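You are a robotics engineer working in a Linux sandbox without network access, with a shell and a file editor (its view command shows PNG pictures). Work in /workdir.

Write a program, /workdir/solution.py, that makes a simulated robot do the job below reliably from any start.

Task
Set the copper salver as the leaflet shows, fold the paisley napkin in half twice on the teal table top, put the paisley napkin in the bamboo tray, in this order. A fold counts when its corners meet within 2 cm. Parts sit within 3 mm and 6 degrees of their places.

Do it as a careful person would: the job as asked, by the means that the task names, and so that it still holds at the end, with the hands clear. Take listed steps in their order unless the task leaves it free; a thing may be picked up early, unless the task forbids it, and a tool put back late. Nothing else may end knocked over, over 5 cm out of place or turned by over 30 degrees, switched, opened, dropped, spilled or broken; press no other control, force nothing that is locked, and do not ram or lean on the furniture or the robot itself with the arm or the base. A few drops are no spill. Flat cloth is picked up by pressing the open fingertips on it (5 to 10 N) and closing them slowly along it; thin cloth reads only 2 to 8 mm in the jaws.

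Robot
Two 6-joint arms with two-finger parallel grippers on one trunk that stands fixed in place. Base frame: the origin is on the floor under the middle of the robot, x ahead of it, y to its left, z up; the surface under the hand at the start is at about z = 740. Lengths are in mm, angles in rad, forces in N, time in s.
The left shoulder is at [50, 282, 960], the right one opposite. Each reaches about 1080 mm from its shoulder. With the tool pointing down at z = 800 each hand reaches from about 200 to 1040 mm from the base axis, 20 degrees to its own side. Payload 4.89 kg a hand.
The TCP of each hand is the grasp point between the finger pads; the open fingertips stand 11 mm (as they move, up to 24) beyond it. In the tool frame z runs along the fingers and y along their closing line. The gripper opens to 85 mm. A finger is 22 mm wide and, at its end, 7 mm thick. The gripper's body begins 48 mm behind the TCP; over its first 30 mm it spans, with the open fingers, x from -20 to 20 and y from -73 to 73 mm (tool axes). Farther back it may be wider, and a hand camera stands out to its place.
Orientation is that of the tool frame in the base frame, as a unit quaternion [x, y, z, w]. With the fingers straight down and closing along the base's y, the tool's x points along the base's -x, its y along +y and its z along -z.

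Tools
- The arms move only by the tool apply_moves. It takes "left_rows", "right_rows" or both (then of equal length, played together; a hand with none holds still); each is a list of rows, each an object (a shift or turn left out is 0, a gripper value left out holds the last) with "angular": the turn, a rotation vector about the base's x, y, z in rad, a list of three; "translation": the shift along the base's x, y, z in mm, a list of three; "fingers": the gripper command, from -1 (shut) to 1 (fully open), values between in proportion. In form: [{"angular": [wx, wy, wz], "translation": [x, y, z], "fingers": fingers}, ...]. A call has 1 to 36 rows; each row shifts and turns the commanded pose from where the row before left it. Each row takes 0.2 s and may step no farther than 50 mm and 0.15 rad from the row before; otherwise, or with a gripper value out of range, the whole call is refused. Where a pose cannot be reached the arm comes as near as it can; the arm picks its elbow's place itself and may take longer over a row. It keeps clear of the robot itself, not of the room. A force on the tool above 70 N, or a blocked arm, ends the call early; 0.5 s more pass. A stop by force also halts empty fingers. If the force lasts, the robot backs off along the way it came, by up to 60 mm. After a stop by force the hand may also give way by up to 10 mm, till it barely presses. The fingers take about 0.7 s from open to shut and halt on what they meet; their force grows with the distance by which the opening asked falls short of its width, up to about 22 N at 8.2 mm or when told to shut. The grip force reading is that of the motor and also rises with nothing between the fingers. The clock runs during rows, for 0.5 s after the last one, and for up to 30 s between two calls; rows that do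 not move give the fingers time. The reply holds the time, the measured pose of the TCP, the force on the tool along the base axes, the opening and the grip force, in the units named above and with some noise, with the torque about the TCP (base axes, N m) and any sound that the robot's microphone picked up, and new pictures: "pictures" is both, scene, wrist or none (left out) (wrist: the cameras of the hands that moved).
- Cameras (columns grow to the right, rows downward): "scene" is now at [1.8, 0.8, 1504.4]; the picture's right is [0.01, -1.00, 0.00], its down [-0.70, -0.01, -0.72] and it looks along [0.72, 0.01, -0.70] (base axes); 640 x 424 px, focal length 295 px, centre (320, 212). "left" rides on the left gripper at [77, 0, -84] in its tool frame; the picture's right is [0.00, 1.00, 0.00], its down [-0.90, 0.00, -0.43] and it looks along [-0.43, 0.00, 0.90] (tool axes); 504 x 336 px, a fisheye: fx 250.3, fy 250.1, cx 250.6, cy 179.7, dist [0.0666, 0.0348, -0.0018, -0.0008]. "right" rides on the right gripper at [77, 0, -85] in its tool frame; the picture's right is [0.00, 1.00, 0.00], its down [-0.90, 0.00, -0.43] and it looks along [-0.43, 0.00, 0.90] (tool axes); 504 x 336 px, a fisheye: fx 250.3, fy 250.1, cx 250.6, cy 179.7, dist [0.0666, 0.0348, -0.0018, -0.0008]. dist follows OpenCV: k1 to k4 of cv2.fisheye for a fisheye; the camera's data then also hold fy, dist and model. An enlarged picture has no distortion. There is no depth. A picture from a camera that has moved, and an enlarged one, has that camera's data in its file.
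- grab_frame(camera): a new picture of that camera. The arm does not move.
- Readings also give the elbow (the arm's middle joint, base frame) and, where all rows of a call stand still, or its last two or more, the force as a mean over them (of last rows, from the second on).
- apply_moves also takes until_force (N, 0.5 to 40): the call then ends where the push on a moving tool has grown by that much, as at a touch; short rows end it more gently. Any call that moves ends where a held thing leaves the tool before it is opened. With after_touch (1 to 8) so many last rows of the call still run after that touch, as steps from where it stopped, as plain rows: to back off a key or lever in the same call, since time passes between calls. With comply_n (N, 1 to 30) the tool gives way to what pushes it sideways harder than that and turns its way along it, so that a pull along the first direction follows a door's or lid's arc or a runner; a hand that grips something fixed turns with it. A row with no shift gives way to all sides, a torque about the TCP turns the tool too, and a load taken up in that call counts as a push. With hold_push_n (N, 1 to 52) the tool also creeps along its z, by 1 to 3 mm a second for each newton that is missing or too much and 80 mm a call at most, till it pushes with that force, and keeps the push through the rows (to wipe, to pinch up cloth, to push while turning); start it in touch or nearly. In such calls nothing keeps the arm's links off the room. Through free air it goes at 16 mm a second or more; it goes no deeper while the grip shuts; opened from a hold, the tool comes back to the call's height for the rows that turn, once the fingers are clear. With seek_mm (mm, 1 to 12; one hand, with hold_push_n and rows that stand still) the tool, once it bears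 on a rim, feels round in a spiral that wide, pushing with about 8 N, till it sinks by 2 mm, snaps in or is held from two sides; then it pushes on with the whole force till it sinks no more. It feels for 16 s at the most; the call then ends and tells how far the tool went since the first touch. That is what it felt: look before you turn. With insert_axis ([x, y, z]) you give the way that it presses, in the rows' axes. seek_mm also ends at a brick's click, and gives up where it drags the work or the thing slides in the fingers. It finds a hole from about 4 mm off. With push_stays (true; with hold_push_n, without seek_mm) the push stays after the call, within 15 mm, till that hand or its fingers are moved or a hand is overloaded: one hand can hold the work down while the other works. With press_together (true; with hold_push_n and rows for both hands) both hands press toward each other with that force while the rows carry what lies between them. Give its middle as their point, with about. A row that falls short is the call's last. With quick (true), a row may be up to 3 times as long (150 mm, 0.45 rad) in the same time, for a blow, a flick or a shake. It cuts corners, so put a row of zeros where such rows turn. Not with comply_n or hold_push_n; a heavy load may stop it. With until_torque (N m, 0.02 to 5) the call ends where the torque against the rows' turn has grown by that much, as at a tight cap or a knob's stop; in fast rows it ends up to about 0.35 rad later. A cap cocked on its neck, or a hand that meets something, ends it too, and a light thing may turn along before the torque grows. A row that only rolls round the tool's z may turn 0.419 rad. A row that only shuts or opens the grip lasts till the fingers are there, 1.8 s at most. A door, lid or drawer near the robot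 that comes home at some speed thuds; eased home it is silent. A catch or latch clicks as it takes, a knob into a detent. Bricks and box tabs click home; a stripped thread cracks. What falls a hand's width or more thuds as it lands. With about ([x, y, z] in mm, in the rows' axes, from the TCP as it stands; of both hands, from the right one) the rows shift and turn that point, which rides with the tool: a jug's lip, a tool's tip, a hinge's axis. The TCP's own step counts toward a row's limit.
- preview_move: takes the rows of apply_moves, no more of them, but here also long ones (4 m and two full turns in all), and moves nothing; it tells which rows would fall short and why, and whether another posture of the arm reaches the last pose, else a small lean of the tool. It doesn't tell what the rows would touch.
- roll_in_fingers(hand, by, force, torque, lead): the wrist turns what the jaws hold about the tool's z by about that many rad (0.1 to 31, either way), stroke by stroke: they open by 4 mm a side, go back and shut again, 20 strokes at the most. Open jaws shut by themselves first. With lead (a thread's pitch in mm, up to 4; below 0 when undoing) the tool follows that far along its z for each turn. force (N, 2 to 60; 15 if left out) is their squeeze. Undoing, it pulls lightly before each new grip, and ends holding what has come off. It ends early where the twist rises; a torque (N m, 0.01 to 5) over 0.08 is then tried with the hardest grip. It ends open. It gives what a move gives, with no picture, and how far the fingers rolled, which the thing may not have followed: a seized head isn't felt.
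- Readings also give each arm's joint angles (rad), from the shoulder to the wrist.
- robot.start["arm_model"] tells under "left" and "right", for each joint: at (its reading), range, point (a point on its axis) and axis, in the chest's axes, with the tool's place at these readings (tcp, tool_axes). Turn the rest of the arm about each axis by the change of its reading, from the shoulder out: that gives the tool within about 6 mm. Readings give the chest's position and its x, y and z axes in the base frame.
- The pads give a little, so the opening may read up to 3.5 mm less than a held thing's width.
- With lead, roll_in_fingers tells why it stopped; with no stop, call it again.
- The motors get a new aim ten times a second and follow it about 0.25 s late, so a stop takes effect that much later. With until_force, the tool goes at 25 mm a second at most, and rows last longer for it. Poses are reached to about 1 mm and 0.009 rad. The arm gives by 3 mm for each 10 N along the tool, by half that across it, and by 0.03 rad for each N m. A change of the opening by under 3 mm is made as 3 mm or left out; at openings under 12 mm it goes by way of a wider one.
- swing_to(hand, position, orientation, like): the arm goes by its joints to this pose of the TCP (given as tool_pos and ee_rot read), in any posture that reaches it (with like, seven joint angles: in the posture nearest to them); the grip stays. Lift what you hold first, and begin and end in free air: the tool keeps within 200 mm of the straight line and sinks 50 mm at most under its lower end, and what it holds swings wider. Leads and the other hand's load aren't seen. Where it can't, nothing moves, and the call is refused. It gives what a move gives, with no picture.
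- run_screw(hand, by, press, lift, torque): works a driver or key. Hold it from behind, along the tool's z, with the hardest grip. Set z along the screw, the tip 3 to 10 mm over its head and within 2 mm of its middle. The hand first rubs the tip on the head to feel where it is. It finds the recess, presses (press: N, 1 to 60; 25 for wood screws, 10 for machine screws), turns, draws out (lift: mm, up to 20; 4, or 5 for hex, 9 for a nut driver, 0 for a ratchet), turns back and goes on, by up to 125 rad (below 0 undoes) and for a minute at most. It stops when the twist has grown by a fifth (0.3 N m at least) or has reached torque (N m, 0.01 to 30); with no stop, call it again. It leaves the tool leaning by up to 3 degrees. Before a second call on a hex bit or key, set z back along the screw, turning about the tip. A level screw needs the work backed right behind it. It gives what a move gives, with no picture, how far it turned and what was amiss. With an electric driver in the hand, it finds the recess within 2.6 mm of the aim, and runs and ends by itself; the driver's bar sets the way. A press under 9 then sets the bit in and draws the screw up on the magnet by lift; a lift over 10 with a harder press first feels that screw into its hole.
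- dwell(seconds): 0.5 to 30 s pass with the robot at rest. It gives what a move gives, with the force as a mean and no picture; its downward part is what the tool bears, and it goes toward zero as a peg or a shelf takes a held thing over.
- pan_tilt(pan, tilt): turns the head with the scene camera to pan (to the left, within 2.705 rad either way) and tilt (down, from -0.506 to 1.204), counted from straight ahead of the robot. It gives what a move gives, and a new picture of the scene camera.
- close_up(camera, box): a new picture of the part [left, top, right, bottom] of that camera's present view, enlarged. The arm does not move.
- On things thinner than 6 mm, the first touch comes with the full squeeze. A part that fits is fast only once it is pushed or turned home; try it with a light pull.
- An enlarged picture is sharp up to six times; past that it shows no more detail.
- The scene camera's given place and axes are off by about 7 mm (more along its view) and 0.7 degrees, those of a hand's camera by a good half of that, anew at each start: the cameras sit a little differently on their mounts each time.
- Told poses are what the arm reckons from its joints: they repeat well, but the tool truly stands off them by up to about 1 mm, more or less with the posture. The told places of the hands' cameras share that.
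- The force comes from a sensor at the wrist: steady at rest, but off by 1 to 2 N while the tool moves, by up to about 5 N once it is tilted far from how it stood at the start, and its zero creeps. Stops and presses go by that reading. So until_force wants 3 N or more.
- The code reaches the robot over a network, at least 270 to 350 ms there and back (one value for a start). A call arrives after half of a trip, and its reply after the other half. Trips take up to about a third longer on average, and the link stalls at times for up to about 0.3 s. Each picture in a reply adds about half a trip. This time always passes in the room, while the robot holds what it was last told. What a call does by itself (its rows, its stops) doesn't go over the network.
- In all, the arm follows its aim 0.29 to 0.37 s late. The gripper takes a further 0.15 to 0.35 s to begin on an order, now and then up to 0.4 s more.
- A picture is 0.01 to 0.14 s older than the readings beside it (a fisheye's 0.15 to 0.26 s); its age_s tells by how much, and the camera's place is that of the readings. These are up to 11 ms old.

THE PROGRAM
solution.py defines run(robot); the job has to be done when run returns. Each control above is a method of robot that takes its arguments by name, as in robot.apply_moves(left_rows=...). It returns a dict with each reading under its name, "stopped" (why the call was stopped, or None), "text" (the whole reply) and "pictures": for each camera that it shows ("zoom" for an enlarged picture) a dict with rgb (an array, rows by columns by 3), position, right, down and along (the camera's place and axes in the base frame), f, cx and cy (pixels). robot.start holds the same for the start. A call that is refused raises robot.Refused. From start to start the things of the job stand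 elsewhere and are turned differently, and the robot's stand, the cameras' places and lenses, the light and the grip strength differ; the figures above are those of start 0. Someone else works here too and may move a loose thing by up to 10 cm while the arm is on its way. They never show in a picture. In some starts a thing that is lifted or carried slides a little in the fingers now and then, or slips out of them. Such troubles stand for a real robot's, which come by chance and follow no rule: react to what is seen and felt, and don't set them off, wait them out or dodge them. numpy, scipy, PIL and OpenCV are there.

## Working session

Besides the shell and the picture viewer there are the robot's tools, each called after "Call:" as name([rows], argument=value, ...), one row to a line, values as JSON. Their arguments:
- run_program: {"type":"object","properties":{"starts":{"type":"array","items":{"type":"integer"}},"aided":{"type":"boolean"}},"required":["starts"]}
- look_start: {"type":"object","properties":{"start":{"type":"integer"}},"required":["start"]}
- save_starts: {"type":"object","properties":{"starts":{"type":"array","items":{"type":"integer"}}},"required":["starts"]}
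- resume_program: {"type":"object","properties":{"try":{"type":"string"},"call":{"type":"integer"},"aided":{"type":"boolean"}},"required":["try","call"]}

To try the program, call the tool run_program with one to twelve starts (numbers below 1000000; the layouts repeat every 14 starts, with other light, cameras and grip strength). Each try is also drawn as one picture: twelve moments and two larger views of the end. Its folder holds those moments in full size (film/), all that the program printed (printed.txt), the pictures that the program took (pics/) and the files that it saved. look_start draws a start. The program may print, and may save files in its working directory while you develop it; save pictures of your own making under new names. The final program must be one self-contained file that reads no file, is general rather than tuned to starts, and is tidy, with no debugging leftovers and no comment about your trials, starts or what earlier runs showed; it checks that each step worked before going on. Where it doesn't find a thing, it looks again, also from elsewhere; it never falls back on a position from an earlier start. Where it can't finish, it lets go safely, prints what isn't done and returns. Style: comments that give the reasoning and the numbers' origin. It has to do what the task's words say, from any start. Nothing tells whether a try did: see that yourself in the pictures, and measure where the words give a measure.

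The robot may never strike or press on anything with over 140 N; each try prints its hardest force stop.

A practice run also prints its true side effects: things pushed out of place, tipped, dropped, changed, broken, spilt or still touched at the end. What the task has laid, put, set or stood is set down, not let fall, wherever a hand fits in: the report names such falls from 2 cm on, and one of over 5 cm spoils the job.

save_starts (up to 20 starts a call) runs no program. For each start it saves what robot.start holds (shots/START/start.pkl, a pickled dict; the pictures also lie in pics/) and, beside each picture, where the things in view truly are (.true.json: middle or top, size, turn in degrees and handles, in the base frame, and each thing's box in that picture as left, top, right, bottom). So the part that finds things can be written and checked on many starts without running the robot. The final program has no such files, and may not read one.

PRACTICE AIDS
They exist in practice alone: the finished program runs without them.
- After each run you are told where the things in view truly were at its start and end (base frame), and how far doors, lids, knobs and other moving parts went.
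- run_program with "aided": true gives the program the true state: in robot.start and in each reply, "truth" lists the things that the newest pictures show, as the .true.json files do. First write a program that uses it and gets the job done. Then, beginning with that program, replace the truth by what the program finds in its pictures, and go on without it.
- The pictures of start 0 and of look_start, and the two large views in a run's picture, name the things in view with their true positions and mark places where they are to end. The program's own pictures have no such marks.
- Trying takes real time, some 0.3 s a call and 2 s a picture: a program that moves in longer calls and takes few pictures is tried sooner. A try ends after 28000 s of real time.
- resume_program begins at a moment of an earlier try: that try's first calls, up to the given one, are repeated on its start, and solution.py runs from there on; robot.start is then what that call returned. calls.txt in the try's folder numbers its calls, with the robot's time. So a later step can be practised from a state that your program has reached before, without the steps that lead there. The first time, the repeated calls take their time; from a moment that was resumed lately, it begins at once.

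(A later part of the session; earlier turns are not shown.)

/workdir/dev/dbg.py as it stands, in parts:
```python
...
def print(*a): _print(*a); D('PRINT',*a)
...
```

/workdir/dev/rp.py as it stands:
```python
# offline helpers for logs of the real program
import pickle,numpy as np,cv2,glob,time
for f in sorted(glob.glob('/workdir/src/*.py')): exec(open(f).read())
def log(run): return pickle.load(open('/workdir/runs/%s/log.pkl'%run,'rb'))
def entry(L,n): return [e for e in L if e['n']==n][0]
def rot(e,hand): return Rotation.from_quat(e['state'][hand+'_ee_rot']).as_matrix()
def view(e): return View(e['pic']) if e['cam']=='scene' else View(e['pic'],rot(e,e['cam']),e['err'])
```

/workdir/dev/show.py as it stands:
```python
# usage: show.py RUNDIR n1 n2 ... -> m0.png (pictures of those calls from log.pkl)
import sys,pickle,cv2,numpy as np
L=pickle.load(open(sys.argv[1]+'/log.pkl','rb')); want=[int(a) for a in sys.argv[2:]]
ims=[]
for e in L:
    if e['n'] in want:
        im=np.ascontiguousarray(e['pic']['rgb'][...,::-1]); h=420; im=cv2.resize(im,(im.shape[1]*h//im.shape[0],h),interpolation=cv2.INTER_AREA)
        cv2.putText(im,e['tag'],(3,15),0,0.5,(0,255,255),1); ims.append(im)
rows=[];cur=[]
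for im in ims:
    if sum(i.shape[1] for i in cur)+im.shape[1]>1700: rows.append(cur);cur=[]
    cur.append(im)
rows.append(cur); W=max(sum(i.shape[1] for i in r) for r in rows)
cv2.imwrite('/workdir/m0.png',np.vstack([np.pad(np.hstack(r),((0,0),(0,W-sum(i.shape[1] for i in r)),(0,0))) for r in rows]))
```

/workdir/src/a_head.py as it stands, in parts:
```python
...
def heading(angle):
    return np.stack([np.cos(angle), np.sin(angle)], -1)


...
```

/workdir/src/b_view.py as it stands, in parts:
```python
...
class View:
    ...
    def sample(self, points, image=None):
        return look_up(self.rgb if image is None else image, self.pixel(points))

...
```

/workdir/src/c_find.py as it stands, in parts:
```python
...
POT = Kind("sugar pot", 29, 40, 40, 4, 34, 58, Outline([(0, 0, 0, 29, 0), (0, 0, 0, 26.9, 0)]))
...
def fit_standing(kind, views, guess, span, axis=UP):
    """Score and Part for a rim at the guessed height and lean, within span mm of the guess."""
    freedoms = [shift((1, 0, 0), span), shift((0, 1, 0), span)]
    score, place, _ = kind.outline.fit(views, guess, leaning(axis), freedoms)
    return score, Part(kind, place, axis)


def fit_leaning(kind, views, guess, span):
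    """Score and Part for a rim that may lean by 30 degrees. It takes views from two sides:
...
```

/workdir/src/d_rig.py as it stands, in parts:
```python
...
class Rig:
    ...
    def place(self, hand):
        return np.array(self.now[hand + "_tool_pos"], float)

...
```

```bash
cd /workdir; head -10 runs/020_start8/dbg.txt | cut -c1-220; grep -h "examine" runs/020_start*/dbg.txt | cut -c1-140 | head -40;  python3 dev/show.py runs/020_start8 22 24 26 36 38 40
```

```text
calib left [ 3.47  2.96 -0.86  1.9   5.32  6.14]
20 fit_salver measure_salver 0.8 [879.4 179.8] -0.36 ERR [ 1.4 -0.2]
20 fit_salver seek_salver 0.8 [879.4 179.8] -0.36 ERR [ 1.4 -0.2]
40 fit_leaning examine sugar pot 0.33 [605.9  250.61 777.  ] tilt 9.11 ERR [ 0.9   0.61 -3.  ] 0 cpu 1.8
40 fit_standing examine sugar pot 0.21 [605.8 248.2 786. ] tilt 0. ERR [ 0.8 -1.8  6. ] 0 cpu 0.1
40 survey lid [639.  104.8] None glass [684.  354.8] None glass [714.   87.8] None glass holder [696.  180.8] 88 glass holder [859.  378.8] 135 sugar pot [605.9  250.61] None
40 grip [0.   0.16] [-0.  0.]
42 fit_standing recheck sugar pot 0.44 [606.   250.61 777.  ] tilt 9.11 ERR [ 1.    0.61 -3.  ] 0 cpu 0.1
44 fit_standing recheck sugar pot 0.35 [607.7  247.61 777.  ] tilt 9.11 ERR [ 2.7  -2.39 -3.  ] 0 cpu 0.1
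47 fit_standing recheck sugar pot 0.33 [609.1  249.11 777.  ] tilt 9.11 ERR [ 4.1  -0.89 -3.  ] 0 cpu 0.1
40 fit_leaning examine glass 0.52 [689.2  350.89 821.95] tilt 0.61 ERR [ 1.2  -0.11  1.95] 0 cpu 3.6
40 fit_standing examine glass 0.31 [688.6 351.4 826. ] tilt 0. ERR [0.6 0.4 6. ] 0 cpu 0.1
147 fit_leaning examine sugar pot 0.36 [901.6  518.49 771.75] tilt 20.54 ERR [-57.4  239.49 -15.25] 6 cpu 1.9
147 fit_standing examine sugar pot 0.03 [918.  468.1 786. ] tilt 0. ERR [-41.  189.1  -1. ] 6 cpu 0.1
173 fit_leaning examine glass 0.5 [689.4  350.69 821.2 ] tilt 1.36 ERR [ 1.4  -0.31  1.2 ] 0 cpu 5.3
173 fit_standing examine glass 0.33 [688.9 349.5 826. ] tilt 0. ERR [ 0.9 -1.5  6. ] 0 cpu 0.2
199 fit_leaning examine glass 0.51 [689.2  350.8  821.95] tilt 0. ERR [ 1.2  -0.2   1.95] 0 cpu 4.7
199 fit_standing examine glass 0.32 [689.  349.7 826. ] tilt 0. ERR [ 1.  -1.3  6. ] 0 cpu 0.1
230 fit_leaning examine glass 0.51 [689.6  350.71 821.35] tilt 0.43 ERR [ 1.6  -0.29  1.35] 0 cpu 4.0
230 fit_standing examine glass 0.33 [688.9 351.7 826. ] tilt 0. ERR [0.9 0.7 6. ] 0 cpu 0.2
261 fit_leaning examine sugar pot 0.31 [905.7  518.99 775.65] tilt 10.21 ERR [-53.3  239.99 -11.35] 6 cpu 2.1
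261 fit_standing examine sugar pot 0.02 [918.2 470.6 786. ] tilt 0. ERR [-40.8 191.6  -1. ] 6 cpu 0.1
283 fit_leaning examine glass 0.51 [689.4 351.  821.8] tilt 0.43 ERR [1.4 0.  1.8] 0 cpu 4.4
283 fit_standing examine glass 0.32 [688.9 352.  826. ] tilt 0. ERR [0.9 1.  6. ] 0 cpu 0.1
309 fit_leaning examine sugar pot 0.32 [905.6  518.8  775.35] tilt 10.39 ERR [-53.4  239.8  -11.65] 6 cpu 2.0
309 fit_standing examine sugar pot 0.02 [913.7 466.6 786. ] tilt 0. ERR [-45.3 187.6  -1. ] 6 cpu 0.1
110 fit_leaning examine glass holder 0.59 [845.78 184.5  784.75] tilt 0. ERR [0.22 0.56 0.75] 0 cpu 2.1
110 fit_standing examine glass holder 0.52 [845.98 184.56 784.  ] tilt 0. ERR [0.41 0.62 0.  ] 0 cpu 0.2
40 fit_leaning examine sugar pot 0.33 [605.9  250.61 777.  ] tilt 9.11 ERR [ 0.9   0.61 -3.  ] 0 cpu 1.8
40 fit_standing examine sugar pot 0.21 [605.8 248.2 786. ] tilt 0. ERR [ 0.8 -1.8  6. ] 0 cpu 0.1
```

View /workdir/m0.png

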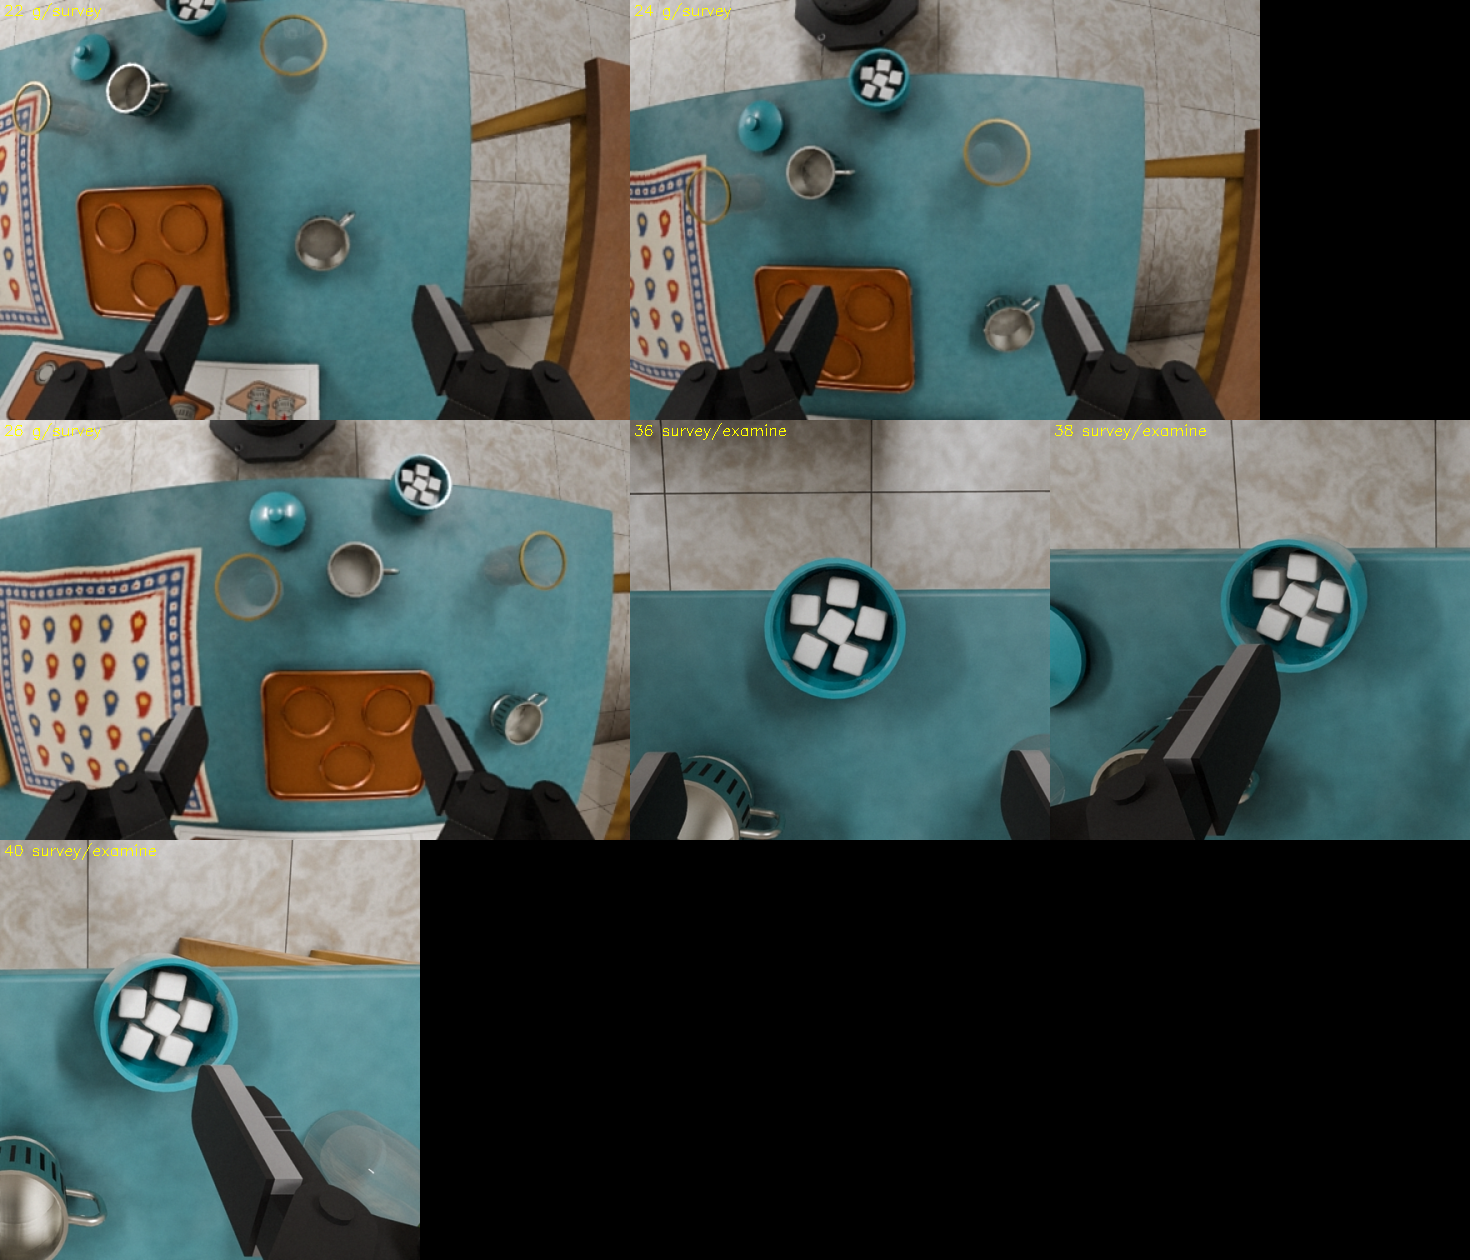

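```bash
cd /workdir; python3 - <<'E'
exec(open('/workdir/dev/rp.py').read())
L=log('020_start8'); V=[view(entry(L,n)) for n in (36,38,40)]
for vs in (V[:1],V[1:2],V[2:],V[1:],V):
    sc,p=fit_standing(POT,vs,np.array([606,250,780.]),6); print(round(sc,2),p.place.round(1))
t0=time.time()
for vs in (V[1:],V):
  sc,p=fit_leaning(POT,vs,np.array([606,250,786.]),6); print(round(sc,2),p.place.round(1),np.degrees(p.tilt),time.time()-t0)
# radial profile
v=V[0]; c=np.array([605.9,250.3,780]); 
for r in np.arange(23,32,0.5):
    pts=c+np.c_[r*heading(np.linspace(0,6.28,100)),np.zeros(100)]; print(r,np.median(v.sample(pts),0))
E
```

```text
0.55 [606.1 250.5 780. ]
0.46 [606.3 250.6 780. ]
0.45 [606.3 250.4 780. ]
0.44 [606.3 250.5 780. ]
0.47 [606.2 250.5 780. ]
0.33 [605.9 250.6 777. ] 9.10556850929611 2.9875099658966064
0.37 [606.2 250.1 780. ] 4.2971834634810495 6.448628664016724
23.0 [ 2.  40.5 47. ]
23.5 [ 1.  57.  64.5]
24.0 [ 1.  65.5 72. ]
24.5 [ 1.5 70.  77. ]
25.0 [ 3. 73. 80.]
25.5 [ 19.5  95.  104. ]
26.0 [ 47.5 118.  127. ]
26.5 [ 49.  125.5 134. ]
27.0 [ 54.  140.  150.5]
27.5 [ 48. 139. 151.]
28.0 [ 48. 140. 152.]
28.5 [ 52.5 138.  150. ]
29.0 [ 52.  133.  140.5]
29.5 [ 45.  98. 104.]
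30.0 [53.5 93.  97. ]
30.5 [55.5 92.  97. ]
31.0 [56.  93.5 98. ]
31.5 [56.5 94.  98.5]
```

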